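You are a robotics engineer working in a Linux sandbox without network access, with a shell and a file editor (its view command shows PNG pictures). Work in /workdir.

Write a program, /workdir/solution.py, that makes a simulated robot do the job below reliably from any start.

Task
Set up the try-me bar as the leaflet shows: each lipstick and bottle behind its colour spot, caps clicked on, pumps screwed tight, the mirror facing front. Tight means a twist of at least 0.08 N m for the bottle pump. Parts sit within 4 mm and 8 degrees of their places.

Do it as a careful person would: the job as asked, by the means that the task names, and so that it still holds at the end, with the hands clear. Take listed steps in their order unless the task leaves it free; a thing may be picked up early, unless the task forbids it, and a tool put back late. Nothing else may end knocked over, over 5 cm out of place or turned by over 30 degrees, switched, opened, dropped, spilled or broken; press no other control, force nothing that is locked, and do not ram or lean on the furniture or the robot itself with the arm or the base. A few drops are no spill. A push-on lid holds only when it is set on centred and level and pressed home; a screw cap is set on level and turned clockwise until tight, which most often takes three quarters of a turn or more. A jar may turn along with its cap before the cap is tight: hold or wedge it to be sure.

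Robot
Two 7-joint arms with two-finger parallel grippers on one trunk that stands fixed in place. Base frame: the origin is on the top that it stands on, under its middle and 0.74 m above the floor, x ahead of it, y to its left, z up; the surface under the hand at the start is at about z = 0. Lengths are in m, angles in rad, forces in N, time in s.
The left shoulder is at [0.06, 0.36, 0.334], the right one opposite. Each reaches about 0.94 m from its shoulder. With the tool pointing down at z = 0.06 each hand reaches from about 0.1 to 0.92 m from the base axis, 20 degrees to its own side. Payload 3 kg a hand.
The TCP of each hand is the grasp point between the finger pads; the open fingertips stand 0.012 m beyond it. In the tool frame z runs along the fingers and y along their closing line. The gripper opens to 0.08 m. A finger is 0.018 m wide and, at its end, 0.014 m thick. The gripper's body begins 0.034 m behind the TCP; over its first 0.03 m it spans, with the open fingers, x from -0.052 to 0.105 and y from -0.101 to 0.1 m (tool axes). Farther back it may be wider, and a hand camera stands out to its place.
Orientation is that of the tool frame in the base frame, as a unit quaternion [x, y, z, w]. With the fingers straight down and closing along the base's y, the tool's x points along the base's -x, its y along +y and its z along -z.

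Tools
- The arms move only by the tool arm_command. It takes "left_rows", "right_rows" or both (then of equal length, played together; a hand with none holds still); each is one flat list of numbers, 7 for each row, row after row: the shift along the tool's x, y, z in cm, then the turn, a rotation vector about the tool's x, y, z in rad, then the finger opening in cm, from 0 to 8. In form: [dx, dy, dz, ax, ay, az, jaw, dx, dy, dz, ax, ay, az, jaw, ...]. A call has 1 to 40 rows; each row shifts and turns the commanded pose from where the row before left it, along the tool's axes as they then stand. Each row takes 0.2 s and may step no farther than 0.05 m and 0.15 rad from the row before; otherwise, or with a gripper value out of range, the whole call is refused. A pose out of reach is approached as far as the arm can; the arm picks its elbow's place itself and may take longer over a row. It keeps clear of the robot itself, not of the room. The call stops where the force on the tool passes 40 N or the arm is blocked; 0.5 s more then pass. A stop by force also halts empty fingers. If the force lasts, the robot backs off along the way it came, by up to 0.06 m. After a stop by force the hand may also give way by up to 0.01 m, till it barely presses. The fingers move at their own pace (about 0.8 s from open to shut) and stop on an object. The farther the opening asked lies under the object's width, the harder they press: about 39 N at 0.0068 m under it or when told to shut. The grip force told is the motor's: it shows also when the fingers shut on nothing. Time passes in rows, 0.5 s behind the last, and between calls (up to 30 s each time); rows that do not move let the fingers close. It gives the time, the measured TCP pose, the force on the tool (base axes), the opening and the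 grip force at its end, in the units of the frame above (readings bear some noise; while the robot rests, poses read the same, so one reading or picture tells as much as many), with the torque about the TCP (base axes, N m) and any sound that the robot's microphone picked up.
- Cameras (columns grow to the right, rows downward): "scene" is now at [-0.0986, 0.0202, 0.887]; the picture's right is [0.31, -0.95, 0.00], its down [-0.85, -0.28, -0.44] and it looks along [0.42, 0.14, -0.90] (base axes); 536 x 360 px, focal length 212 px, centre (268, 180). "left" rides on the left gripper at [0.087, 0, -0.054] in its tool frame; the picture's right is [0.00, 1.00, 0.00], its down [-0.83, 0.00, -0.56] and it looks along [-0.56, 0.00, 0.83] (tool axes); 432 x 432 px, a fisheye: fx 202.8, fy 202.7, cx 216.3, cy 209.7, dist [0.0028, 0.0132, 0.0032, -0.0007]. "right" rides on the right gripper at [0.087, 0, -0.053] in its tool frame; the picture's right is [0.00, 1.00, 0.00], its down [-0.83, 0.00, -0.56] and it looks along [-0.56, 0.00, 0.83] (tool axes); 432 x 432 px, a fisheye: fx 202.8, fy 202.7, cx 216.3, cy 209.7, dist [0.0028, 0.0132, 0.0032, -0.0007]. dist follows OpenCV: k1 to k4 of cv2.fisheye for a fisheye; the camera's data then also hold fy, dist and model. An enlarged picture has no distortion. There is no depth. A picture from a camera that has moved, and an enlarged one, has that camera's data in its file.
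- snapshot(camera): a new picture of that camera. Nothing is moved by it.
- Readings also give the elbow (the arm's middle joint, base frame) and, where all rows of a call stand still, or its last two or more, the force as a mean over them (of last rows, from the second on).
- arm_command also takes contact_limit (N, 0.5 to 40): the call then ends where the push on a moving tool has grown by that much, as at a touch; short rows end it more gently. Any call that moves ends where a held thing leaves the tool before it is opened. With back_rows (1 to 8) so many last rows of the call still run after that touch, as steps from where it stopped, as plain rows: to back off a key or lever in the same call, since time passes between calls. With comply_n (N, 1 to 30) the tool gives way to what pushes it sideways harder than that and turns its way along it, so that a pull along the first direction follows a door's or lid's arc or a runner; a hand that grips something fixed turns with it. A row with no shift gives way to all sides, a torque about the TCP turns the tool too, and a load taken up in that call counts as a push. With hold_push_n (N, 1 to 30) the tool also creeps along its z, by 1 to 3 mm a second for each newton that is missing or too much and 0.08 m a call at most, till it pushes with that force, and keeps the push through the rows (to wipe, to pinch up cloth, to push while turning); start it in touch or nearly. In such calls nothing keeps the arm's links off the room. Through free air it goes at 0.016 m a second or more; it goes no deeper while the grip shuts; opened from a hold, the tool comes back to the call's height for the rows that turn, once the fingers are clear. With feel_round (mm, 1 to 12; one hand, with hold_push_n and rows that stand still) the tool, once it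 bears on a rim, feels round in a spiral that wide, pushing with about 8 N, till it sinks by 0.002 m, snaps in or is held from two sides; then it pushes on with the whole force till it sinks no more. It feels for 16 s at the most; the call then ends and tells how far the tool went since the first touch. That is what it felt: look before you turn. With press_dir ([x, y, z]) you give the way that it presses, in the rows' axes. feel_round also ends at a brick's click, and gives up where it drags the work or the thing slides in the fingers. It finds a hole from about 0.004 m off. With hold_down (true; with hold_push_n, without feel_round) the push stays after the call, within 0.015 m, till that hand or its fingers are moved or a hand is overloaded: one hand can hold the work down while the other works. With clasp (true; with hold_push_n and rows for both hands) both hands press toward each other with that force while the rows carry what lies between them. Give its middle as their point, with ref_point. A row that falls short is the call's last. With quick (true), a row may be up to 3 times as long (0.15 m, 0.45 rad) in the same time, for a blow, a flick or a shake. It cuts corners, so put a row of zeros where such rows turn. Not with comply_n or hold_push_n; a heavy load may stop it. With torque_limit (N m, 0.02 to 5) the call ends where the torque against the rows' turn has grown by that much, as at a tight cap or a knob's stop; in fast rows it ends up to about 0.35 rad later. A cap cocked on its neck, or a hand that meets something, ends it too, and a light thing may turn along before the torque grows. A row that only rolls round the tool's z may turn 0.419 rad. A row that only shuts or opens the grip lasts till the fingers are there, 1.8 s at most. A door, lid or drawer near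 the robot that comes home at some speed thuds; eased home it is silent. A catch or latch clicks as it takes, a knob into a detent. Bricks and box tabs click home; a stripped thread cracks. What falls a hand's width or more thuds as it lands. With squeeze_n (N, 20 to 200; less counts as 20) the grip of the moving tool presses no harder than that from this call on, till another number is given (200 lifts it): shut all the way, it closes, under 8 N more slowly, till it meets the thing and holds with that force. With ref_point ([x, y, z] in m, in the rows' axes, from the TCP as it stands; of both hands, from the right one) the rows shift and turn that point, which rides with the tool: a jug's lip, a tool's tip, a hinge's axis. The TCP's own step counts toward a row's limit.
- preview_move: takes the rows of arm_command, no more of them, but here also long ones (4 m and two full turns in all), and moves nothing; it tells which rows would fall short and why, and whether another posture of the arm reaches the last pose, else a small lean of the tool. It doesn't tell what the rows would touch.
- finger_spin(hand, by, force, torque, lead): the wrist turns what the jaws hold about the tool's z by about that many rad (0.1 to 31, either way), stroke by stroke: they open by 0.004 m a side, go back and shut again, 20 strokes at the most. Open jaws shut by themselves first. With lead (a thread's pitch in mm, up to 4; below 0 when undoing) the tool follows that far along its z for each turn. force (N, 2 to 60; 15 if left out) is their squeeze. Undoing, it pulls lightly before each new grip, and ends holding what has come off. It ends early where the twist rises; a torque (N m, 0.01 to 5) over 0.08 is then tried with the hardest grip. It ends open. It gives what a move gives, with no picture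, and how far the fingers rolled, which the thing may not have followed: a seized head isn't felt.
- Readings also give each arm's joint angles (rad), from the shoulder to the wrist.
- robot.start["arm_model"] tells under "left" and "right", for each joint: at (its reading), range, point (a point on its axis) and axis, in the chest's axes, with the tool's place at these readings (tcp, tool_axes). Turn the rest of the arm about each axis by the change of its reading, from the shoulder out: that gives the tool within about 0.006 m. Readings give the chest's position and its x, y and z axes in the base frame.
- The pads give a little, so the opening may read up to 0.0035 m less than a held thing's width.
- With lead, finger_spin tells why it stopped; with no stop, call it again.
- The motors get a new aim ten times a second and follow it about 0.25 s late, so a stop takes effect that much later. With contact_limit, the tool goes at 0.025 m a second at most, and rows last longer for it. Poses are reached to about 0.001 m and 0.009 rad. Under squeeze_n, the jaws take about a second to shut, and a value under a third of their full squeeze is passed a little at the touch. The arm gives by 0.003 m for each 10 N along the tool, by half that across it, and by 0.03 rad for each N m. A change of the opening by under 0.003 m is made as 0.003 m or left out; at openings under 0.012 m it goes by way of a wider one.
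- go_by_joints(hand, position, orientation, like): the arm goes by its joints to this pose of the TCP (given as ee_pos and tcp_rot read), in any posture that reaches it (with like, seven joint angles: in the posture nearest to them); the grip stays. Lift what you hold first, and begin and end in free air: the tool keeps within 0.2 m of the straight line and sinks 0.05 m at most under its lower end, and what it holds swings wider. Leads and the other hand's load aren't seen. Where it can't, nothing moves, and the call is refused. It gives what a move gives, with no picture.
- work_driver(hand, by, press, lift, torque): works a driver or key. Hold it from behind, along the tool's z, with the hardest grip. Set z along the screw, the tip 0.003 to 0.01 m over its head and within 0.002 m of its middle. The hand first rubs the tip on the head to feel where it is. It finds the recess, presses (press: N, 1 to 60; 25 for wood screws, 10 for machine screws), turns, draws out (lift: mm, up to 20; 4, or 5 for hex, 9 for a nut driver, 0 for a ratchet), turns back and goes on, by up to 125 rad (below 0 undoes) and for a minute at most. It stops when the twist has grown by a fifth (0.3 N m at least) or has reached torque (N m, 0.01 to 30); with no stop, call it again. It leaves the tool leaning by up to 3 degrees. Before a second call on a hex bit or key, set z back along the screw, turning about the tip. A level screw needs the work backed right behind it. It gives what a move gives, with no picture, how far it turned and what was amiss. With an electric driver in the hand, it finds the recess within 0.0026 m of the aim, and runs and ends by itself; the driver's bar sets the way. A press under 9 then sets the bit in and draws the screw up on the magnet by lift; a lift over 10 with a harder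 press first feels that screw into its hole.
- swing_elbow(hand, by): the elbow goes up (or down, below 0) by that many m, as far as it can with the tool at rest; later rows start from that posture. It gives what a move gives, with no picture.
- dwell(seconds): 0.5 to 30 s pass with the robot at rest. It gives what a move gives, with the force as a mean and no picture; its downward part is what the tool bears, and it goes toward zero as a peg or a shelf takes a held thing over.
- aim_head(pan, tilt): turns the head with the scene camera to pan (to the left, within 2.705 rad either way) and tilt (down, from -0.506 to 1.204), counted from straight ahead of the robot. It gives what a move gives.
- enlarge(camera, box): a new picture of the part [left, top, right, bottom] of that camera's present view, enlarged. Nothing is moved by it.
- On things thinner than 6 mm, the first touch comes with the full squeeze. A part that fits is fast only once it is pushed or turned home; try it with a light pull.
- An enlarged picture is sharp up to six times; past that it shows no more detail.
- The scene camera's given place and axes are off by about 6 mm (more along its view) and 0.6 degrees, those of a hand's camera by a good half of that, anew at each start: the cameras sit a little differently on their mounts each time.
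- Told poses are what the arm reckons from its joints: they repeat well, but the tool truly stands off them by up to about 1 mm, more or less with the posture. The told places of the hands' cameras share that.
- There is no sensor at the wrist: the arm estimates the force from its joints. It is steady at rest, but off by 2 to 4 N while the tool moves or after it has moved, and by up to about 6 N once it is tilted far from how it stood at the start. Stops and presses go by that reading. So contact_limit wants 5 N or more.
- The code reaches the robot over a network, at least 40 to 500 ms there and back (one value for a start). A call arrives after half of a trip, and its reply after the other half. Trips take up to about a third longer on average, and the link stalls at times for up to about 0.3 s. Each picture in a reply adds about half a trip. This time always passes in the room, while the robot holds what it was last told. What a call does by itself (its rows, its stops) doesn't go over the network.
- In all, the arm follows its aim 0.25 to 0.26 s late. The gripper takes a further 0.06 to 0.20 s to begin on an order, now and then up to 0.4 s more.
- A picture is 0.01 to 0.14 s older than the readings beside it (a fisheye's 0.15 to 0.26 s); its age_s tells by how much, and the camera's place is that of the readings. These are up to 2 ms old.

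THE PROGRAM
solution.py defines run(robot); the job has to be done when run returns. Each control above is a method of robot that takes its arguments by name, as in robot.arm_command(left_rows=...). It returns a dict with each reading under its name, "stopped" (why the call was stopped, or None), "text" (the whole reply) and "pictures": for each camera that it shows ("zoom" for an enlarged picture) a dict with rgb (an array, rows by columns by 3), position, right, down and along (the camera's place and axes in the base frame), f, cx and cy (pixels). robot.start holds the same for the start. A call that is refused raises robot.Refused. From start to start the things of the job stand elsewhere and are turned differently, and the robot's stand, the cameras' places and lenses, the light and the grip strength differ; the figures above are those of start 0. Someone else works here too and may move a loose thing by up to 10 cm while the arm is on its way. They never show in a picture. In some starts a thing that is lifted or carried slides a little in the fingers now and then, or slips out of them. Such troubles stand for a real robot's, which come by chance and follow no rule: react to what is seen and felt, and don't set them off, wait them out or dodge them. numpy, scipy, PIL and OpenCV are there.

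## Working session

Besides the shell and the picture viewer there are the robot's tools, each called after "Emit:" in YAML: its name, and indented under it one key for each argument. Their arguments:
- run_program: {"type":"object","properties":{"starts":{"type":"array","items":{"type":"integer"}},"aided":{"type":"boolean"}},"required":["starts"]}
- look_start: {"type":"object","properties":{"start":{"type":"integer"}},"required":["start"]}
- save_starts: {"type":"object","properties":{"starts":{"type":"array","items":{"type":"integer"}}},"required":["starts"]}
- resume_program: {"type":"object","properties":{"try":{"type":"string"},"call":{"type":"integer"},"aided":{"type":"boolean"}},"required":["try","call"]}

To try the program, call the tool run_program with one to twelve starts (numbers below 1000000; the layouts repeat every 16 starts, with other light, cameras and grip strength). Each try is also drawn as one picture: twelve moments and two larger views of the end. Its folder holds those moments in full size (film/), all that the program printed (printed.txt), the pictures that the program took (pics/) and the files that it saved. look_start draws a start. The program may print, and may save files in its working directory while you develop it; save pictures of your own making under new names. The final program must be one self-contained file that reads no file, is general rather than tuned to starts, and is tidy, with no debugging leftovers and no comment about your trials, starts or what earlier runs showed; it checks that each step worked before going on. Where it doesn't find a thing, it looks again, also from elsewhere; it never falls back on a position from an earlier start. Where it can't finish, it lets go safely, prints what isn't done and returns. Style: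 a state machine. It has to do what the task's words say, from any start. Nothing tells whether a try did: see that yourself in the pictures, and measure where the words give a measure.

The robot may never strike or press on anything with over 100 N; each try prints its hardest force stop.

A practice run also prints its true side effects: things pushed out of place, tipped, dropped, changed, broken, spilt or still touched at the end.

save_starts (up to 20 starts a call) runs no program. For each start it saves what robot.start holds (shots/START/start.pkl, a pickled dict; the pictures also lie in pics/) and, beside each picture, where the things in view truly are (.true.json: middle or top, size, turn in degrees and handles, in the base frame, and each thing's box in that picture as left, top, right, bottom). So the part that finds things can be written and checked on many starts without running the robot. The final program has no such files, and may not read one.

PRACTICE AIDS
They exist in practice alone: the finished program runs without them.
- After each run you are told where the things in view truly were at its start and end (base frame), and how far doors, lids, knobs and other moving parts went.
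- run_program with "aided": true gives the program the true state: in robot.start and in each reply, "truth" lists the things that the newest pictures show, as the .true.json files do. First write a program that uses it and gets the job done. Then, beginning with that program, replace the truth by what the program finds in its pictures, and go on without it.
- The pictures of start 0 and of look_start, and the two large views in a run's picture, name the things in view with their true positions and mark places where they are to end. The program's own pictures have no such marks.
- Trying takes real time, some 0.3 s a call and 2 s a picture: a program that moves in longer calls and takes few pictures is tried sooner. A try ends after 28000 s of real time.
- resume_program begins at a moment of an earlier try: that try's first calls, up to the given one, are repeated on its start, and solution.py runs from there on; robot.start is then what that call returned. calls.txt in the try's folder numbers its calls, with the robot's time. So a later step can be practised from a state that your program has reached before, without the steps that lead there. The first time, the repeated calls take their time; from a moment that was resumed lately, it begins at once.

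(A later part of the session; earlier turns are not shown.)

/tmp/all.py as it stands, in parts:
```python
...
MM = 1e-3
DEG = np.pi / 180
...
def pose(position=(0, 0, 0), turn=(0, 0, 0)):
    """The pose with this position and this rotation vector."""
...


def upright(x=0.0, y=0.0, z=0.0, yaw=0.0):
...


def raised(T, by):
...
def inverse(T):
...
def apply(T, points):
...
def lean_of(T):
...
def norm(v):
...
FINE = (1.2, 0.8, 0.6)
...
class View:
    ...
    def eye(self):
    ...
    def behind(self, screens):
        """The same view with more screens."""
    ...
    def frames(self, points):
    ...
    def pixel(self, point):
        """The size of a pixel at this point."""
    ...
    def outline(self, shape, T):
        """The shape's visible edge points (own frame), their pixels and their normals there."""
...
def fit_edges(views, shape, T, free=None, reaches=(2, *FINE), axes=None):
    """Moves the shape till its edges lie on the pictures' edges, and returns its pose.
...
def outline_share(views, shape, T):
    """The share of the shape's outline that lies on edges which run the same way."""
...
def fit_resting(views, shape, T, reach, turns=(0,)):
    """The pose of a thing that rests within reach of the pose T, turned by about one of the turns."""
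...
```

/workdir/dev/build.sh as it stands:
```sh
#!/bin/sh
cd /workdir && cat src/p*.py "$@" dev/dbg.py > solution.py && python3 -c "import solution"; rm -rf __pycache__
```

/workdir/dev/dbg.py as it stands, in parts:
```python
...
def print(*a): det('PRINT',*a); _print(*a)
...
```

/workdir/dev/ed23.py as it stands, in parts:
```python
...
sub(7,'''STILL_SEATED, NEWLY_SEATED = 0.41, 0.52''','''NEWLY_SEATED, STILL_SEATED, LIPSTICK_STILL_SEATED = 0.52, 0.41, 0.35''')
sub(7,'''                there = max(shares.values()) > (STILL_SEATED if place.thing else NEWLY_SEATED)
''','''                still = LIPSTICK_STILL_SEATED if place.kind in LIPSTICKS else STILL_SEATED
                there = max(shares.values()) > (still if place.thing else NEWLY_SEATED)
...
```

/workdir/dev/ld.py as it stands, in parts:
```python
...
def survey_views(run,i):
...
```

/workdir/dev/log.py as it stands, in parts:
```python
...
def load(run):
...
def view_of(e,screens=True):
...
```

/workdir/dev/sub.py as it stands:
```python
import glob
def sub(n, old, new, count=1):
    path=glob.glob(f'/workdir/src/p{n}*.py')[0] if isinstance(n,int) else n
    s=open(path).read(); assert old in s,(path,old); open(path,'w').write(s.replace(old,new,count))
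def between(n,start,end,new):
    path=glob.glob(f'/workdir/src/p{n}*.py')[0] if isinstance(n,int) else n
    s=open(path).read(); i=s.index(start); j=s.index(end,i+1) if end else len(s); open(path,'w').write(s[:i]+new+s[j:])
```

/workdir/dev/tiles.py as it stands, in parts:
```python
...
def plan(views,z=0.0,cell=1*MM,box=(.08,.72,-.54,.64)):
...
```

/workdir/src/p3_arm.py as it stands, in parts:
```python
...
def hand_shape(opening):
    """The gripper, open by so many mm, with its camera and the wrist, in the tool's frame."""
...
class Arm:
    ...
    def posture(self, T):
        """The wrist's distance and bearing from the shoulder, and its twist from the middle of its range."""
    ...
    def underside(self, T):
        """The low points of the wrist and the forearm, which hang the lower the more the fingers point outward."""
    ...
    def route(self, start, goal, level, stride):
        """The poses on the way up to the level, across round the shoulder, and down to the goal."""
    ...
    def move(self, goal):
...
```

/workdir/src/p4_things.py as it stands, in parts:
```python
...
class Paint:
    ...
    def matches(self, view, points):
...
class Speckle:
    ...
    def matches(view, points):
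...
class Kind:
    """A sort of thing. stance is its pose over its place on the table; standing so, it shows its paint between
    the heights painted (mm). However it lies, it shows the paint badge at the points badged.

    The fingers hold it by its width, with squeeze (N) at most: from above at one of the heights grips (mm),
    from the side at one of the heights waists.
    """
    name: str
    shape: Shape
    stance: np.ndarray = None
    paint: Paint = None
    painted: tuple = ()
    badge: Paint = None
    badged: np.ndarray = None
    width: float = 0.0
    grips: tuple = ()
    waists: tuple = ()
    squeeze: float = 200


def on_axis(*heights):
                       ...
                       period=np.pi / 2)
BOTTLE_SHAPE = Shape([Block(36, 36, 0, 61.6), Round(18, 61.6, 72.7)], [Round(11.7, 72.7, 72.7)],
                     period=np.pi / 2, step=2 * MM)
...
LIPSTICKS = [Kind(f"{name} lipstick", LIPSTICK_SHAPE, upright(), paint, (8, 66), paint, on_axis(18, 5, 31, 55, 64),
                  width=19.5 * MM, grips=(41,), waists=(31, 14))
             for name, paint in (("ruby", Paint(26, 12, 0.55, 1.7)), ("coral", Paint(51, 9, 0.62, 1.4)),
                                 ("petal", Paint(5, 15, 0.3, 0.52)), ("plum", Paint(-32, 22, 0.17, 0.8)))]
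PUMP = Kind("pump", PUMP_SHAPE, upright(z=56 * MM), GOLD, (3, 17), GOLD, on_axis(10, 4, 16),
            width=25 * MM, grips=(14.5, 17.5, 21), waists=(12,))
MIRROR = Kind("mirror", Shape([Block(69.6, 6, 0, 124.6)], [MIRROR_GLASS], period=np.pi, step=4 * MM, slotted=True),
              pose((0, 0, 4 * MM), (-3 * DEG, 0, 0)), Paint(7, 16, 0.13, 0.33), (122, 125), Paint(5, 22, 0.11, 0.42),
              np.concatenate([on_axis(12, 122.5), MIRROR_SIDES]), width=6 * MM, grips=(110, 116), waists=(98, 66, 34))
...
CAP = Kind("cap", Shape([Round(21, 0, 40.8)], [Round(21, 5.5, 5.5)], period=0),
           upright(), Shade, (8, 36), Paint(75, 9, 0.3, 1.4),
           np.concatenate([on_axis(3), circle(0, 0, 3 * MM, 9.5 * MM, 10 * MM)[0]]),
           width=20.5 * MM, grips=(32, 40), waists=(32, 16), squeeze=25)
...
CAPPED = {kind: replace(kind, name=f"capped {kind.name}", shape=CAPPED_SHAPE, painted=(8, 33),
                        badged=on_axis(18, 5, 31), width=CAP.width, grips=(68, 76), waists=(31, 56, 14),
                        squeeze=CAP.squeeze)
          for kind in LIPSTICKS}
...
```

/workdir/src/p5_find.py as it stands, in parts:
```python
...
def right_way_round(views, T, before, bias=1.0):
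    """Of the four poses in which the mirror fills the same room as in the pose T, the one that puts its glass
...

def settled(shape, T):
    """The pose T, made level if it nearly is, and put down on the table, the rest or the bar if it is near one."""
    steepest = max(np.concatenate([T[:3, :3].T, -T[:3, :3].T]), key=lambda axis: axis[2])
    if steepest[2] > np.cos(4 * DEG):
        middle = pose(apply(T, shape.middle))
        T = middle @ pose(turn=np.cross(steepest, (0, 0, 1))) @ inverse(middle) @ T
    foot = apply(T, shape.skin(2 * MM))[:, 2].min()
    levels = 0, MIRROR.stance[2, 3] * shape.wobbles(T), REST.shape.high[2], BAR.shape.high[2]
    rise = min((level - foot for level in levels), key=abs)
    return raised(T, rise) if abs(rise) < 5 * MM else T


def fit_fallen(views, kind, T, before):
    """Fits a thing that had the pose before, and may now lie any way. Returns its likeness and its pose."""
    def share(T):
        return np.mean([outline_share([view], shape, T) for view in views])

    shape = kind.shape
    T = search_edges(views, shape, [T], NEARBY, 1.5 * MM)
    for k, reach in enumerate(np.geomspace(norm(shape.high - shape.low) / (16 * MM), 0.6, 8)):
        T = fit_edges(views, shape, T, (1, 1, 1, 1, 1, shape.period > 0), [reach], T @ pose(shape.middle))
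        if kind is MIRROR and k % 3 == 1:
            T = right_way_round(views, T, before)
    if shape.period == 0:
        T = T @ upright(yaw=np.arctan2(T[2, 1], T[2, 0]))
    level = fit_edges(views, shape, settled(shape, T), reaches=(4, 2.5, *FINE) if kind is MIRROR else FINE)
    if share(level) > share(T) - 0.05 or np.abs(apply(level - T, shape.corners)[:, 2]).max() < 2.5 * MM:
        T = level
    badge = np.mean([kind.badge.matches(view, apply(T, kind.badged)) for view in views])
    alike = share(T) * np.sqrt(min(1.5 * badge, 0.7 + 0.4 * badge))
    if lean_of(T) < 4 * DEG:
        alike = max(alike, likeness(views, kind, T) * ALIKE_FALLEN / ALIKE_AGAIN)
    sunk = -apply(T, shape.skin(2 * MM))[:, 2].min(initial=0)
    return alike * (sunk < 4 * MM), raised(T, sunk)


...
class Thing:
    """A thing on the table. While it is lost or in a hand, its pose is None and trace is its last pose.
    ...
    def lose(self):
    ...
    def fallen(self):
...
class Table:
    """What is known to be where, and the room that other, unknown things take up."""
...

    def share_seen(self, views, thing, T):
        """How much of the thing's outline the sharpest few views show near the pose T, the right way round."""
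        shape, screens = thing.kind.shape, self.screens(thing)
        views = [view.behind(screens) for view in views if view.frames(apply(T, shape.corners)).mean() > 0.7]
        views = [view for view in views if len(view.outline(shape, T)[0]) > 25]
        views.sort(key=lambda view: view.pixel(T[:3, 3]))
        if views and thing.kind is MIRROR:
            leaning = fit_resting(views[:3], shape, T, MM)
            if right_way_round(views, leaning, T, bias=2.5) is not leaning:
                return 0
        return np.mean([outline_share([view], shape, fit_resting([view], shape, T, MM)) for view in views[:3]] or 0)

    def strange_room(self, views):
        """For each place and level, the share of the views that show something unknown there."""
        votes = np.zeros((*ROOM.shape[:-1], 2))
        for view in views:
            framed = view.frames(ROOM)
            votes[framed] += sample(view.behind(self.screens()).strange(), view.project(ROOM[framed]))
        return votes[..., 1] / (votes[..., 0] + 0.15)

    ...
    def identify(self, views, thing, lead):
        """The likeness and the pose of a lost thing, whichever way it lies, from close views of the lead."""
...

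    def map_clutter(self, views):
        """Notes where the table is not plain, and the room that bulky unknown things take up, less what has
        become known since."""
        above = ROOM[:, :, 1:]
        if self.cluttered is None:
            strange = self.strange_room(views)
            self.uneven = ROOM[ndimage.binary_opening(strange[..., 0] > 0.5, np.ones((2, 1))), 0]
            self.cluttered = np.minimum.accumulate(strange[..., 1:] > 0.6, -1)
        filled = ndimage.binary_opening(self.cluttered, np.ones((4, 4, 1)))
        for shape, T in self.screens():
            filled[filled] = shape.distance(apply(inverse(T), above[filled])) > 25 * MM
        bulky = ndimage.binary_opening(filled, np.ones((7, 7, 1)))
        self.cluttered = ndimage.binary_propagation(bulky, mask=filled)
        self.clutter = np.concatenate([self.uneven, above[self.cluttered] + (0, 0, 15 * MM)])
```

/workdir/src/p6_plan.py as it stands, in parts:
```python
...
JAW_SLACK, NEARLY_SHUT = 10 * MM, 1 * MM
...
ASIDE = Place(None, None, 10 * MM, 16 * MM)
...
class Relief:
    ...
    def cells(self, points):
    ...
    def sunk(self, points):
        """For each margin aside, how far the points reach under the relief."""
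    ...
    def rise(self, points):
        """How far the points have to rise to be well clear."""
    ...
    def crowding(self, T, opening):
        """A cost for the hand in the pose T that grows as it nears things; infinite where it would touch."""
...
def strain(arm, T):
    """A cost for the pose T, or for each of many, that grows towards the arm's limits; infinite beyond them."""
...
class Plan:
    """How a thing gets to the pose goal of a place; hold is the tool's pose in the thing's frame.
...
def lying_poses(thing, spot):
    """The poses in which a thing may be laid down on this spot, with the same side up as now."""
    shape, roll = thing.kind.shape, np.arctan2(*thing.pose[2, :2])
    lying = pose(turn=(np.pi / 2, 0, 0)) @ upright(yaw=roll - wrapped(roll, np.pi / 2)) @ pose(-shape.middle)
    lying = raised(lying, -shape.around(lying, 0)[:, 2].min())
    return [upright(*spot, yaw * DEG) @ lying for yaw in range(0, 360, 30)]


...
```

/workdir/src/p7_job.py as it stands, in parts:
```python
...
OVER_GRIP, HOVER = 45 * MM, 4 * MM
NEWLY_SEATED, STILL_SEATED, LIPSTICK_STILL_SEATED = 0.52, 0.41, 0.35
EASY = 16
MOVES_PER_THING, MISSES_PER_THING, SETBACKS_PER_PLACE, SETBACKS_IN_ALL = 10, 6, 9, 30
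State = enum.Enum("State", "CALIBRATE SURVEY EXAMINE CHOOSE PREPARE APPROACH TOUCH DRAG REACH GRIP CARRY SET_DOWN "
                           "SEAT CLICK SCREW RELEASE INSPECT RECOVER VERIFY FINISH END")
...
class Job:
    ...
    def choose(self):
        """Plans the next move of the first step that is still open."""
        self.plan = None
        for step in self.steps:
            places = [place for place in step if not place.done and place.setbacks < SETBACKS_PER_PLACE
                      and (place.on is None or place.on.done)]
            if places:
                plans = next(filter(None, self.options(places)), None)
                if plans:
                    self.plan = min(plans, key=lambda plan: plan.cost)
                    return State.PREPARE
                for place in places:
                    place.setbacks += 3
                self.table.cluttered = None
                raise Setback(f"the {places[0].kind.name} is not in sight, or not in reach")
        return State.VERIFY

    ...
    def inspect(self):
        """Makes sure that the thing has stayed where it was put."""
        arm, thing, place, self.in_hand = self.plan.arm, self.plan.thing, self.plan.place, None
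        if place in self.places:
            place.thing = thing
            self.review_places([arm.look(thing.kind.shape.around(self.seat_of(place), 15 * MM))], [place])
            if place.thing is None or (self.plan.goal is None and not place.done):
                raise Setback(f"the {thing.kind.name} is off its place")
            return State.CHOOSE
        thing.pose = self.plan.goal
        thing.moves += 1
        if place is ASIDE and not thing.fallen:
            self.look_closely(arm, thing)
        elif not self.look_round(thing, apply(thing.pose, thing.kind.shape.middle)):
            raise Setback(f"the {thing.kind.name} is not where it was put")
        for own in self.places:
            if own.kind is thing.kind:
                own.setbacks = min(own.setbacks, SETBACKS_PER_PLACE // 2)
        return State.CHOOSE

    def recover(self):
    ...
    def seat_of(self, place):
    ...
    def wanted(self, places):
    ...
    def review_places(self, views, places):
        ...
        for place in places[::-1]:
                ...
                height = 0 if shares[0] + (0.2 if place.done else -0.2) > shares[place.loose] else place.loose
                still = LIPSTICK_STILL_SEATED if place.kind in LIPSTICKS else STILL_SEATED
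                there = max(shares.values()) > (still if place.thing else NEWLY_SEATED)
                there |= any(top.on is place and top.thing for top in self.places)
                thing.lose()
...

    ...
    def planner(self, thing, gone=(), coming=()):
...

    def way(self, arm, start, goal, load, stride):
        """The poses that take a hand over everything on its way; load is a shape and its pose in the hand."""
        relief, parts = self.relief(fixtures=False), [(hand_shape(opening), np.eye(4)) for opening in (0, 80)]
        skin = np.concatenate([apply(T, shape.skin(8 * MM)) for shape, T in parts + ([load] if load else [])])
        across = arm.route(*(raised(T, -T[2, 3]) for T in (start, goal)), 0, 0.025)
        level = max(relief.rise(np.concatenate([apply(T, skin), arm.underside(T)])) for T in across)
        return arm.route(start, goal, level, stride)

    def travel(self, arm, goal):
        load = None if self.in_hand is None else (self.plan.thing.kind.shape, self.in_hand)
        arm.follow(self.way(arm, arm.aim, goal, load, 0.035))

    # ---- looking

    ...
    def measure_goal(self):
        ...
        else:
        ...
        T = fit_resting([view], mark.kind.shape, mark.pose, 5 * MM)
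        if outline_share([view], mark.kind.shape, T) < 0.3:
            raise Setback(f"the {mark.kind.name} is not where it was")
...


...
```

```bash
cd /workdir/dev; cat > why.py <<'EOF'
from ld import *
kinds={k.name:k for k in [*KINDS,*CAPPED.values()]}
def job_at(run,i):
    L=load(run); k=[n for n,e in enumerate(L) if e['tag']=='survey'][0]; j,vs,L=survey_views(run,k); j.table.map_clutter(vs)
    j.table.things=[Thing(kinds[k],T) for k,T in zip(L[i]['kinds'],L[i]['things'])]; j.table.bar,j.table.leaflet=j.table.things[:2]
    for p in j.places:
        for t in j.table.things:
            if t.pose is not None and t.kind is p.kind and norm((t.pose-j.seat_of(p))[:3,3])<.008: p.thing=t; p.done=True
    return j
if __name__=='__main__':
  for run,i in eval(sys.argv[1]):
    j=job_at(run,i)
    for th in [t for t in j.wanted(j.places) if t.fallen]:
        print(run,th.kind.name,np.round(th.pose[:3,3]/MM),np.round(th.pose[:3,:3],2).T.tolist()); pl=j.planner(th); rel=pl.relief
        for hold,c in pl.holds:
            o=[]
            for s in pl.spins:
                T=th.pose@s@hold; st=[float(strain(a,T)) for a in j.rig.arms]
                if T[2,2]<-.45 and abs(T[2,1])<.15:
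                    skin=hand_shape(round((th.kind.width+JAW_SLACK)/MM)).skin(8*MM); P=apply(T,skin); d=rel.layers[rel.cells(P)][:,0]-P[:,2]; k=d.argmax()
                    o.append(f"strain {np.round(st,1)} crowd {rel.crowding(T,th.kind.width+JAW_SLACK)} worst {d[k]/MM:.1f} at {np.int32(P[k]/MM)} hand {np.int32(skin[k]/MM)} under {[round(rel.sunk(a.underside(T))[-1]/MM) for a in j.rig.arms]}")
            if o and abs(hold[2,3]/MM-th.kind.waists[0])<1: print('  ',np.int32(hold[:3,3]/MM),round(np.arctan2(hold[2,0],-hold[2,2])/DEG),o[0])
EOF
python3 why.py "[('037_start85',200),('037_start93',57)]"
```

```text
037_start85 plum lipstick [330. 233.  11.] [[-0.93, 0.35, 0.14], [0.13, -0.03, 0.99], [0.35, 0.94, -0.01]]
   [ 0  7 31] 34 strain [1.6 inf] crowd inf worst 45.2 at [387 364 -45] hand [113  16 -60] under [-102, -90]
   [ 0  6 31] 42 strain [1.5 inf] crowd inf worst 30.1 at [392 370 -30] hand [113  16 -60] under [-116, -108]
   [ 0  7 31] 42 strain [1.5 inf] crowd inf worst 28.6 at [392 370 -28] hand [113  16 -60] under [-118, -110]
   [ 0  6 31] 50 strain [1.6 inf] crowd inf worst 12.9 at [396 374 -12] hand [113  16 -60] under [-146, -124]
   [ 0  8 31] 50 strain [1.6 inf] crowd inf worst 11.4 at [396 374 -11] hand [113  16 -60] under [-147, -125]
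   [ 0  6 31] 58 strain [1.6 inf] crowd inf worst 1.4 at [367 253  -1] hand [ 9 29 12] under [-1000, -1000]
   [ 0  8 31] 58 strain [1.6 inf] crowd inf worst -0.1 at [367 253   0] hand [ 9 29 12] under [-1000, -1000]
   [ 0  5 31] 74 strain [1.9 3.4] crowd inf worst 1.4 at [368 257  -1] hand [ 9 29 12] under [-1000, -1000]
   [ 0  7 31] 74 strain [1.9 3.4] crowd inf worst -0.1 at [368 257   0] hand [ 9 29 12] under [-1000, -1000]
   [ 0  3 31] 90 strain [2.  2.8] crowd inf worst 1.5 at [369 260  -1] hand [ 9 29 12] under [-1000, -1000]
   [ 0  5 31] 90 strain [2.  2.8] crowd inf worst -0.0 at [370 260   0] hand [ 9 29 12] under [-1000, -1000]
   [ 0  5 31] 106 strain [1.9 2.7] crowd inf worst 1.3 at [364 247  -1] hand [-9 29 12] under [-1000, 6]
   [ 0  7 31] 106 strain [1.9 2.7] crowd inf worst -0.2 at [365 247   0] hand [-9 29 12] under [-1000, 4]
   [ 0  6 31] 122 strain [1.7 3.4] crowd inf worst 64.6 at [383 177  52] hand [-32  63 -70] under [-1000, 43]
   [ 0  8 31] 122 strain [1.7 3.4] crowd inf worst 63.1 at [383 177  53] hand [-32  63 -70] under [-1000, 41]
   [ 0  6 31] 138 strain [4.5 inf] crowd inf worst 90.4 at [385 172  26] hand [-32  71 -62] under [-47, 100]
   [ 0  7 31] 138 strain [4.5 inf] crowd inf worst 87.8 at [378 175  29] hand [-32  63 -62] under [-48, 99]
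   [ 0 -7 31] -34 strain [1.6 inf] crowd inf worst 3.9 at [450 302  18] hand [-32 -87 -70] under [-102, -90]
   [ 0 -6 31] -42 strain [1.5 inf] crowd inf worst 1.3 at [365 249  -1] hand [ -9 -29  12] under [-116, -108]
   [ 0 -7 31] -42 strain [1.5 inf] crowd inf worst -0.2 at [365 249   0] hand [ -9 -29  12] under [-118, -110]
   [ 0 -6 31] -50 strain [1.6 inf] crowd inf worst 1.3 at [366 251  -1] hand [ -9 -29  12] under [-146, -124]
   [ 0 -8 31] -50 strain [1.6 inf] crowd inf worst -0.1 at [366 251   0] hand [ -9 -29  12] under [-147, -125]
   [ 0 -6 31] -58 strain [1.6 inf] crowd inf worst 1.4 at [367 253  -1] hand [ -9 -29  12] under [-1000, -1000]
   [ 0 -8 31] -58 strain [1.6 inf] crowd inf worst -0.1 at [367 253   0] hand [ -9 -29  12] under [-1000, -1000]
   [ 0 -5 31] -74 strain [1.9 3.4] crowd inf worst 1.4 at [368 257  -1] hand [ -9 -29  12] under [-1000, -1000]
   [ 0 -7 31] -74 strain [1.9 3.4] crowd inf worst -0.1 at [368 257   0] hand [ -9 -29  12] under [-1000, -1000]
   [ 0 -3 31] -90 strain [2.  2.8] crowd inf worst 20.0 at [315 165  67] hand [100  -3 -52] under [-1000, -1000]
   [ 0 -5 31] -90 strain [2.  2.8] crowd inf worst 18.5 at [315 165  68] hand [100  -3 -52] under [-1000, -1000]
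   [ 0 -5 31] -106 strain [2.2 2.5] crowd inf worst 47.1 at [308 156  39] hand [100  -3 -52] under [-1000, 6]
   [ 0 -7 31] -106 strain [2.2 2.5] crowd inf worst 45.6 at [308 156  41] hand [100  -3 -52] under [-1000, 4]
   [ 0 -6 31] -122 strain [inf  3.] crowd inf worst 77.2 at [303 156   9] hand [100  -3 -52] under [-1000, 43]
   [ 0 -8 31] -122 strain [inf  3.] crowd inf worst 73.5 at [312 158  13] hand [ 94  -9 -52] under [-1000, 41]
   [ 0 -6 31] -138 strain [inf inf] crowd inf worst 109.6 at [313 158 -22] hand [100 -16 -52] under [-47, 100]
   [ 0 -7 31] -138 strain [inf inf] crowd inf worst 107.2 at [308 161 -20] hand [100  -9 -52] under [-48, 99]
037_start93 pump [288.  94.  45.] [[0.05, -0.02, 1.0], [-0.41, -0.91, -0.0], [0.91, -0.4, -0.06]]
   [ 0  4 12] 34 strain [ 9.7 10.8] crowd inf worst 37.4 at [379  42  -5] hand [ 94   9 -52] under [-28, -67]
   [ 0  3 12] 34 strain [ 9.7 10.8] crowd inf worst 38.9 at [379  42  -6] hand [ 94   9 -52] under [-27, -66]
   [ 0  5 12] 42 strain [4.  5.2] crowd inf worst 30.1 at [352 108  52] hand [ 23 -39 -33] under [-1000, -1000]
   [ 0  3 12] 42 strain [4.  5.2] crowd inf worst 31.6 at [352 108  51] hand [ 23 -39 -33] under [-1000, -1000]
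   [ 0  5 12] 50 strain [0.6 1.9] crowd inf worst 24.2 at [351 108  58] hand [ 23 -39 -33] under [-1000, -1000]
   [ 0  3 12] 50 strain [0.6 1.9] crowd inf worst 25.7 at [351 108  57] hand [ 23 -39 -33] under [-1000, -1000]
   [ 0  5 12] 58 strain [0.2 0.2] crowd inf worst 22.2 at [325 119  49] hand [ 10 -38  -6] under [-1000, -1000]
   [ 0  3 12] 58 strain [0.2 0.2] crowd inf worst 23.7 at [325 119  47] hand [ 10 -38  -6] under [-1000, -1000]
   [ 0  4 12] 74 strain [0.1 0.2] crowd inf worst 19.7 at [325 119  51] hand [ 10 -38  -6] under [-1000, -1000]
   [ 0  3 12] 74 strain [0.1 0.2] crowd inf worst 21.2 at [325 119  50] hand [ 10 -38  -6] under [-1000, -1000]
   [ 0  2 12] 90 strain [0.1 0.6] crowd inf worst 14.7 at [324 119  56] hand [ 10 -38 -11] under [-1000, -1000]
   [ 0  0 12] 90 strain [0.1 0.6] crowd inf worst 16.2 at [324 119  55] hand [ 10 -38 -11] under [-1000, -1000]
   [ 0  4 12] 106 strain [0.8 1.2] crowd inf worst -0.7 at [340 183  83] hand [   7 -103  -33] under [-1000, -1000]
   [ 0  3 12] 106 strain [0.8 1.2] crowd inf worst 0.8 at [340 183  81] hand [   7 -103  -33] under [-1000, -1000]
   [ 0  5 12] 122 strain [inf 1.9] crowd inf worst 28.3 at [324 113  43] hand [  9 -32  12] under [283, -1000]
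   [ 0  3 12] 122 strain [inf 1.9] crowd inf worst 29.8 at [324 113  41] hand [  9 -32  12] under [285, -1000]
   [ 0  5 12] 138 strain [ inf 10.4] crowd inf worst 24.5 at [325 112  47] hand [  9 -32  12] under [344, -21]
   [ 0  3 12] 138 strain [ inf 10.4] crowd inf worst 26.0 at [325 112  45] hand [  9 -32  12] under [346, -20]
   [ 0 -4 12] -34 strain [ 9.7 10.8] crowd inf worst 36.4 at [352 108  46] hand [-23  39 -33] under [-28, -67]
   [ 0 -3 12] -34 strain [ 9.7 10.8] crowd inf worst 37.9 at [352 108  44] hand [-23  39 -33] under [-27, -66]
   [ 0 -5 12] -42 strain [4.  5.2] crowd inf worst 30.1 at [352 108  52] hand [-23  39 -33] under [-1000, -1000]
   [ 0 -3 12] -42 strain [4.  5.2] crowd inf worst 31.6 at [349 101  51] hand [-23  31 -33] under [-1000, -1000]
   [ 0 -5 12] -50 strain [0.6 1.9] crowd inf worst 24.2 at [348 101  58] hand [-23  31 -33] under [-1000, -1000]
   [ 0 -3 12] -50 strain [0.6 1.9] crowd inf worst 25.7 at [348 101  57] hand [-23  31 -33] under [-1000, -1000]
   [ 0 -5 12] -58 strain [0.2 0.2] crowd inf worst 22.2 at [325 119  49] hand [-10  38  -6] under [-1000, -1000]
   [ 0 -3 12] -58 strain [0.2 0.2] crowd inf worst 23.7 at [325 119  47] hand [-10  38  -6] under [-1000, -1000]
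   [ 0 -4 12] -74 strain [0.1 0.2] crowd inf worst 19.7 at [325 119  51] hand [-10  38  -6] under [-1000, -1000]
   [ 0 -3 12] -74 strain [0.1 0.2] crowd inf worst 21.2 at [325 119  50] hand [-10  38  -6] under [-1000, -1000]
   [ 0 -2 12] -90 strain [0.1 0.7] crowd inf worst 14.7 at [324 119  56] hand [-10  38 -11] under [-1000, -1000]
   [ 0  0 12] -90 strain [0.1 0.7] crowd inf worst 16.2 at [324 119  55] hand [-10  38 -11] under [-1000, -1000]
   [ 0 -4 12] -106 strain [0.8 1.5] crowd inf worst -0.7 at [340 183  83] hand [ -7 103 -33] under [-1000, -1000]
   [ 0 -3 12] -106 strain [0.8 1.5] crowd inf worst 0.8 at [340 183  81] hand [ -7 103 -33] under [-1000, -1000]
   [ 0 -5 12] -122 strain [inf 2.5] crowd inf worst 28.3 at [324 113  43] hand [-9 32 12] under [283, -1000]
   [ 0 -3 12] -122 strain [inf 2.5] crowd inf worst 29.8 at [324 113  41] hand [-9 32 12] under [285, -1000]
   [ 0 -5 12] -138 strain [ inf 11.3] crowd inf worst 24.5 at [325 112  47] hand [-9 32 12] under [344, -21]
   [ 0 -3 12] -138 strain [ inf 11.3] crowd inf worst 26.0 at [325 112  45] hand [-9 32 12] under [346, -20]
```

```bash
cd /workdir/dev; cat > ed31.py <<'EOF'
from sub import *
between(5,'    def share_seen','    def strange_room','''    def share_seen(self, views, thing, T):
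        """How much of the thing's outline the sharpest few views show near the pose T, the right way round.
        A lipstick's edges are faint against the bar, so the colour of its bullet counts as well."""
        kind, shape, screens = thing.kind, thing.kind.shape, self.screens(thing)
        views = [view.behind(screens) for view in views if view.frames(apply(T, shape.corners)).mean() > 0.7]
        views = [view for view in views if len(view.outline(shape, T)[0]) > 25]
        views.sort(key=lambda view: view.pixel(T[:3, 3]))
        if not views:
            return 0
        if kind is MIRROR:
            leaning = fit_resting(views[:3], shape, T, MM)
            if right_way_round(views, leaning, T, bias=2.5) is not leaning:
                return 0
        share = np.mean([outline_share([view], shape, fit_resting([view], shape, T, MM)) for view in views[:3]])
        if kind in LIPSTICKS:
            share += 0.25 * np.mean([kind.paint.matches(view, apply(T, BULLET)) for view in views[:3]])
        return share

''')
sub(4,'BOTTLE_SHAPE = ','BULLET = on_axis(55, 60, 65)\nBOTTLE_SHAPE = ')
sub(7,'NEWLY_SEATED, STILL_SEATED, LIPSTICK_STILL_SEATED = 0.52, 0.41, 0.35','NEWLY_SEATED, STILL_SEATED = 0.52, 0.41')
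sub(7,'''                still = LIPSTICK_STILL_SEATED if place.kind in LIPSTICKS else STILL_SEATED
                there = max(shares.values()) > (still if place.thing else NEWLY_SEATED)
''','''                there = max(shares.values()) > (STILL_SEATED if place.thing else NEWLY_SEATED)
''')
between(7,'    def way(','    def travel','''    def way(self, arm, start, goal, load, stride):
        """The poses that take a hand over everything on its way, lost things too, and higher after a setback.
        load is a shape and its pose in the hand."""
        traces = [(thing.kind.shape, thing.trace) for thing in self.table.things
                  if thing.pose is None and thing.trace is not None and not (self.plan and thing is self.plan.thing)]
        relief = self.relief(coming=traces, fixtures=False)
        parts = [(hand_shape(opening), np.eye(4)) for opening in (0, 80)] + ([load] if load else [])
        skin = np.concatenate([apply(T, shape.skin(8 * MM)) for shape, T in parts])
        across = arm.route(*(raised(T, -T[2, 3]) for T in (start, goal)), 0, 0.025)
        level = max(relief.rise(np.concatenate([apply(T, skin), arm.underside(T)])) for T in across)
        return arm.route(start, goal, level + 40 * MM * bool(self.plan and self.plan.tries), stride)

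''')
sub(7,'''                own.setbacks = min(own.setbacks, SETBACKS_PER_PLACE // 2)
        return State.CHOOSE
''','''                own.setbacks = min(own.setbacks, SETBACKS_PER_PLACE // 2)
        return State.SURVEY if self.plan.tries else State.CHOOSE
''')
sub(7,'mark.kind.shape, T) < 0.3:','mark.kind.shape, T) < 0.45:')
sub(7,'''                self.table.cluttered = None
''','''                self.table.doubt()
''')
sub(5,'''    def map_clutter''','''    def doubt(self, things):
        """Forgets what is the hardest to make out: the clutter, and how those of the things lie that have fallen."""
        self.cluttered = None
        for thing in things:
            if thing.fallen:
                thing.lose()

    def map_clutter''')
sub(7,'self.table.doubt()','self.table.doubt(self.wanted(places))')
sub(5,'''def settled(shape, T):
    """The pose T, made level if it nearly is, and put down on the table, the rest or the bar if it is near one."""''','''def settled(shape, T, slant):
    """The pose T, made level if it has less than this slant, and put down on the table, the rest or the bar
    if it is near one."""''')
sub(5,'if steepest[2] > np.cos(4 * DEG):','if steepest[2] > np.cos(slant):')
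sub(5,'''    level = fit_edges(views, shape, settled(shape, T), reaches=(4, 2.5, *FINE) if kind is MIRROR else FINE)
    if share(level) > share(T) - 0.05 or np.abs(apply(level - T, shape.corners)[:, 2]).max() < 2.5 * MM:
        T = level
''','''    for slant in (12 * DEG, 4 * DEG):
        level = fit_edges(views, shape, settled(shape, T, slant), reaches=(4, 2.5, *FINE) if kind is MIRROR else FINE)
        if share(level) > share(T) - 0.05 or np.abs(apply(level - T, shape.corners)[:, 2]).max() < 2.5 * MM:
            T = level
            break
''')
sub(4,'waists=(12,))','waists=(12, 3), lying=93 * DEG)')
sub(4,'''    squeeze: float = 200
''','''    squeeze: float = 200
    lying: float = 90 * DEG
''')
sub(4,'''    from the side at one of the heights waists.
''','''    from the side at one of the heights waists. On its side, it leans by the angle lying.
''')
sub(6,'''    """The poses in which a thing may be laid down on this spot, with the same side up as now."""
    shape, roll = thing.kind.shape, np.arctan2(*thing.pose[2, :2])
    lying = pose(turn=(np.pi / 2, 0, 0)) @''','''    """The poses in which a thing may be laid down on this spot, with the same side up; other ones at each move."""
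    shape, roll = thing.kind.shape, np.arctan2(*thing.pose[2, :2])
    lying = pose(turn=(thing.kind.lying, 0, 0)) @''')
sub(6,'return [upright(*spot, yaw * DEG) @ lying for yaw in range(0, 360, 30)]','return [upright(*spot, (yaw + 11 * thing.moves) * DEG) @ lying for yaw in range(0, 360, 30)]')
EOF
python3 ed31.py; ./build.sh; cat > idt.py <<'EOF'
# re-run identify on logged rounds, compare with the logged result
from why import *
import re
def cases(pat):
    for f in sorted(glob.glob(f'/workdir/runs/{pat}/detail.txt')):
        for l in open(f):
            m=re.match(r'  round#(\d+)\+(\d+) (.*) lead \[(.*?)\] like (\S+) at \[(.*?)\] lean (\d+)',l)
            if m and float(m[5])>.3: yield f.split('/')[-2],int(m[1]),int(m[2]),m[3],np.array(m[4].split(),float)*MM,float(m[5]),np.array(m[6].split(),float),int(m[7])
def one(c):
    run,i,n,name,lead,like,at,lean=c; L=load(run); t=Table(); t.things=[Thing(kinds[k],T) for k,T in zip(L[i]['kinds'],L[i]['things'])]; t.bar,t.leaflet=t.things[:2]
    th=[x for x in t.things if x.kind.name==name and x.pose is None][0]
    a,T=t.identify([view_of(e) for e in L[i:i+n]],th,lead); p=apply(T,th.kind.shape.middle)/MM
    if abs(a-like)>.04 or norm(p-at)>.8 or abs(lean_of(T)/DEG-lean)>1.5: print(run,i,name,like,at,lean,'->',round(a,2),np.round(p,1),round(lean_of(T)/DEG),flush=True)
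if __name__=='__main__':
    import multiprocessing as mp
    cv2.setNumThreads(1); C=list(cases(sys.argv[1]))[::int(sys.argv[2])]; print(len(C)); mp.Pool(2).map(one,C,1)
EOF
time python3 idt.py "03[67]*" 1
```

```text
99
036_start80 58 pump 0.53 [ 417.5 -140.1   22.5] 61 -> 0.57 [ 417.5 -140.    22.7] 61
036_start80 82 pump 0.35 [417.9 144.8  75.4] 7 -> 0.41 [417.9 144.8  75.4] 7
036_start80 119 pump 0.33 [417.9 144.7  75.4] 7 -> 0.39 [417.9 144.7  75.4] 7
036_start82 289 cap 0.62 [334.5 513.8  20.4] 0 -> 0.63 [333.5 513.9  20.4] 0
036_start82 321 cap 0.55 [224.4 -63.3   9.1] 93 -> 0.55 [224.4 -63.3  11.6] 93
036_start84 136 cap 0.58 [233.7  97.1   8.9] 93 -> 0.58 [233.7  97.1  11.5] 93
036_start84 176 cap 0.51 [ 549.1 -474.7   10.5] 90 -> 0.54 [ 549.  -475.1   11.4] 93
036_start89 308 cap 0.39 [200.6   1.4  10.5] 90 -> 0.47 [200.9   2.1  10.5] 90
036_start91 143 pump 0.42 [ 196.2 -114.9   12.3] 90 -> 0.52 [ 196.  -115.4   13.6] 93
036_start91 191 pump 0.56 [ 206.  -106.2   13.2] 93 -> 0.51 [ 205.8 -106.5   12.3] 90
037_start85 152 plum lipstick 0.52 [342.1 266.5  10.8] 91 -> 0.64 [342.3 266.2   9.6] 90
037_start92 103 plum lipstick 0.64 [ 475.6 -140.4    9.6] 90 -> 0.7 [ 475.6 -140.3    9.6] 90
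037_start94 141 mirror 0.49 [416.5 444.7  66.4] 6 -> 0.35 [427.8 443.   67.7] 17
real	6m35.920s
user	12m29.849s
sys	0m3.564s
```

```bash
cd /workdir/dev; cat > ed32.py <<'EOF'
from sub import *
sub(5,'''def settled(shape, T, slant):
    """The pose T, made level if it has less than this slant, and put down on the table, the rest or the bar
    if it is near one."""
    steepest = max(np.concatenate([T[:3, :3].T, -T[:3, :3].T]), key=lambda axis: axis[2])
''','''def settled(kind, T, slant):
    """The pose T, tipped as on level ground if that takes less than this slant, and put down on the table,
    the rest or the bar if it is near one."""
    shape, sides = kind.shape, [T @ upright(yaw=k * np.pi / 2) @ pose(turn=(0, kind.lying, 0)) for k in range(4)]
    steepest = max((side[:3, 2] for side in (T, -T, *sides)), key=lambda axis: axis[2])
''')
sub(5,'''    for slant in (12 * DEG, 4 * DEG):
        level = fit_edges(views, shape, settled(shape, T, slant), reaches=(4, 2.5, *FINE) if kind is MIRROR else FINE)
        if share(level) > share(T) - 0.05 or np.abs(apply(level - T, shape.corners)[:, 2]).max() < 2.5 * MM:
''','''    for slant, play in ((12 * DEG, 0), (4 * DEG, 2.5 * MM)):
        level = fit_edges(views, shape, settled(kind, T, slant), reaches=(4, 2.5, *FINE) if kind is MIRROR else FINE)
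        if share(level) > share(T) - 0.05 or np.abs(apply(level - T, shape.corners)[:, 2]).max() < play:
''')
sub('/workdir/dev/idt.py',"if m and float(m[5])>.3:","if m and float(m[5])>.3 and m[3] in ('pump','mirror'):")
EOF
python3 ed32.py; ./build.sh; time python3 idt.py "037*" 1; cd ..; grep -B8 -A6 "did not get there" runs/037_start94/detail.txt | cut -c1-200;  grep -B8 -A3 "out of reach)" runs/036_start84/detail.txt | cut -c1-200
```

```text
16
    t=1474.5 r {'squeeze': 200} p=[339.6  50.7  57.1] F=[1.4, 0.0, 1.3] o=43.1/0.1  
  seen#174 coral lipstick 0.73
== t=1475.8 cap->cap of the plum lipstick right cost 7.7 h32 tilt-0 w20 at [192. -63.] cpu 3.4
    joints [ 2.2 -0.5 -0.9  2.  -0.4  1.4  0.3]
  close#176 reach share 0.74 [-0.1 -0.1 -0. ][-0.  0. -0.]
    t=1500.3 r {'contact': 6} p=[191.5 -62.5  31.3] F=[-1.2, 0.4, -1.9] o=30.1/0.0  
    t=1502.8 r {'squeeze': 25} p=[191.4 -62.7  31.3] F=[-1.1, 0.4, -1.9] o=20.4/23.9  
  grip#177 [-0.7  0.3 -0.7][-0.  0.  0.]
PRINT carry: the right arm did not get there (out of reach)
    t=1508.9 r {'squeeze': 25} p=[ 29.4 -99.3 122.8] F=[-1.5, -0.5, -0.2] o=20.3/24.4  
      true-nominal (cam,y,up) [0.7 0.2 0.9] tilt 0 nominal tilt 0.2
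  load#178 [ 0.8 -0.6  0. ][-0.  0. -0.]
  bar#179 share 0.69 [0.7 0.4 0. ][ 0.  -0.   2.5]
    t=1520.8 r {'contact': 6} p=[335.3 -78.4 101.4] F=[2.0, 0.6, 0.0] o=20.3/24.8  
    t=1528.1 r {'contact': 6} p=[336.3 -79.6  84.1] F=[1.9, 0.6, 1.0] o=20.3/24.3 TOUCH 
    t=1747.5 r {'contact': 14} p=[313.3 -30.7  84.2] F=[1.5, -2.5, -0.2] o=20.4/22.1 TOUCH ['heard: snap']
    t=1749.0 r {'squeeze': 200} p=[312.5 -31.1  84.1] F=[1.5, -2.8, 0.8] o=44.4/0.1  
  seen#191 capped petal lipstick 0.73
== t=1750.5 cap->cap of the coral lipstick left cost 8.3 h32 tilt-0 w20 at [171. -98.] cpu 1.0
  close#193 reach share 0.74 [-0.4  0.4  0. ][ 0.  0. -0.]
    t=1789.8 l {'contact': 6} p=[171.  -98.8  30.6] F=[-1.6, -2.5, -0.6] o=30.2/0.1  
    t=1794.5 l {'squeeze': 25} p=[170.3 -98.6  32. ] F=[-1.7, -1.2, 0.3] o=20.2/22.6  
  grip#194 [-0.2 -0.1 -0. ][-0. -0.  0.]
PRINT carry: the left arm did not get there (out of reach)
    t=1798.5 l {'squeeze': 25} p=[ 84.5  60.  112.5] F=[-1.4, -1.9, -1.8] o=20.2/22.4  
      true-nominal (cam,y,up) [ 0.5 -0.   0.3] tilt 0 nominal tilt 0.2
  load#195 [ 1.2 -0.  -0. ][ 0.  0. -0.]
real	1m23.943s
user	2m36.539s
sys	0m0.867s
```

```bash
cd /workdir; grep -nE "t=?\s*15(0[0-9]|1[0-2])\." runs/037_start94/calls.txt | cut -c1-250 | head; head -3 runs/037_start94/calls.txt | cut -c1-200; cd dev; python3 - <<'EOF'
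from why import *
np.set_printoptions(precision=2,suppress=True,linewidth=200)
for run,i in (('037_start94',177),('036_start84',194)):
    L=load(run); e=L[i]; j=job_at(run,i); arm=j.rig.arms[e['hand']=='right']
    for k in (i-2,i-1,i,i+1): print(L[k]['tag'],L[k]['readings'][e['hand']+'_joint angles'],L[k]['readings'][e['hand']+'_elbow'],np.array(arm.posture(L[k]['tool'])))
    th=j.table.things[e['thing']]; th.lose(); j.plan=Plan(0,arm,th,e['hold'],ASIDE,e['goal'])
    W=j.way(arm,e['tool'],raised(e['goal'],.055)@e['hold'],(CAP.shape,inverse(e['hold'])),.035)
    print([(np.int32(T[:3,3]/MM).tolist(),round(float(arm.posture(T)[2]),1)) for T in W[::2]])
EOF
grep -c "out of reach)" ../runs/0[23]*/detail.txt | grep -v ":0"
```

```text
1 1.1 s aim_head
2 1.2 s snapshot
3 1.4 s snapshot
approach [1.145, -0.656, 0.01, 2.822, 0.007, 0.976, -0.677] [0.007, -0.4758, 0.635] [ 0.32  1.16 -0.11]
reach/centre/look_closely [1.119, 0.023, 0.035, 2.946, -0.01, 0.176, -0.663] [0.0959, -0.2781, 0.6478] [ 0.33  1.16 -0.11]
grip [1.159, 0.236, -0.005, 2.904, -0.002, 0.005, -0.67] [0.122, -0.219, 0.6218] [ 0.33  1.16 -0.11]
seat/measure_load [0.332, -0.068, 0.478, 2.751, 0.066, 0.456, 0.775] [0.096, -0.307, 0.654] [ 0.39  0.8  -1.61]
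[([191, -62, 67], -0.1), ([191, -62, 139], -0.1), ([201, -63, 139], -0.2), ([222, -66, 139], -0.4), ([242, -69, 139], -0.6), ([263, -71, 139], -0.8), ([284, -74, 139], -1.1), ([304, -76, 139], -1.3), ([325, -79, 139], -1.5), ([335, -80, 139], -1.6), ([335, -80, 138], -1.6)]
approach [1.428, -0.161, -0.094, 2.398, -0.014, 0.902, -2.578] [0.072, 0.331, 0.6588] [ 0.47 -1.33 -1.8 ]
reach/centre/look_closely [1.457, 0.293, -0.108, 2.484, 0.101, 0.367, -2.662] [0.0879, 0.1922, 0.613] [ 0.47 -1.33 -1.8 ]
grip [1.452, 0.424, -0.091, 2.457, 0.141, 0.26, -2.695] [0.0921, 0.1569, 0.5879] [ 0.47 -1.34 -1.81]
seat/measure_load [0.677, 0.019, 0.197, 2.637, -0.012, 0.483, 0.511] [0.1178, 0.2932, 0.6482] [ 0.43 -0.88  1.29]
[([170, -98, 60], -1.8), ([170, -98, 116], -1.8), ([170, -98, 144], -1.8), ([183, -88, 144], -1.6), ([195, -78, 144], -1.3), ([208, -68, 144], -1.1), ([221, -58, 144], -0.8), ([233, -48, 144], -0.6), ([246, -38, 144], -0.4), ([259, -29, 144], -0.1), ([271, -19, 144], 0.1), ([284, -9, 144], 0.3), ([297, 0, 144], 0.6), ([310, 10, 144], 0.8), ([322, 20, 144], 1.1), ([335, 30, 144], 1.3), ([335, 30, 138], 1.3)]
../runs/036_start80/detail.txt:1
../runs/036_start84/detail.txt:1
../runs/036_start85/detail.txt:5
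../runs/037_start89/detail.txt:1
../runs/037_start94/detail.txt:1
```

```bash
cd /workdir/dev; ./build.sh dev/drop4.py
```

```text
(no output)
```

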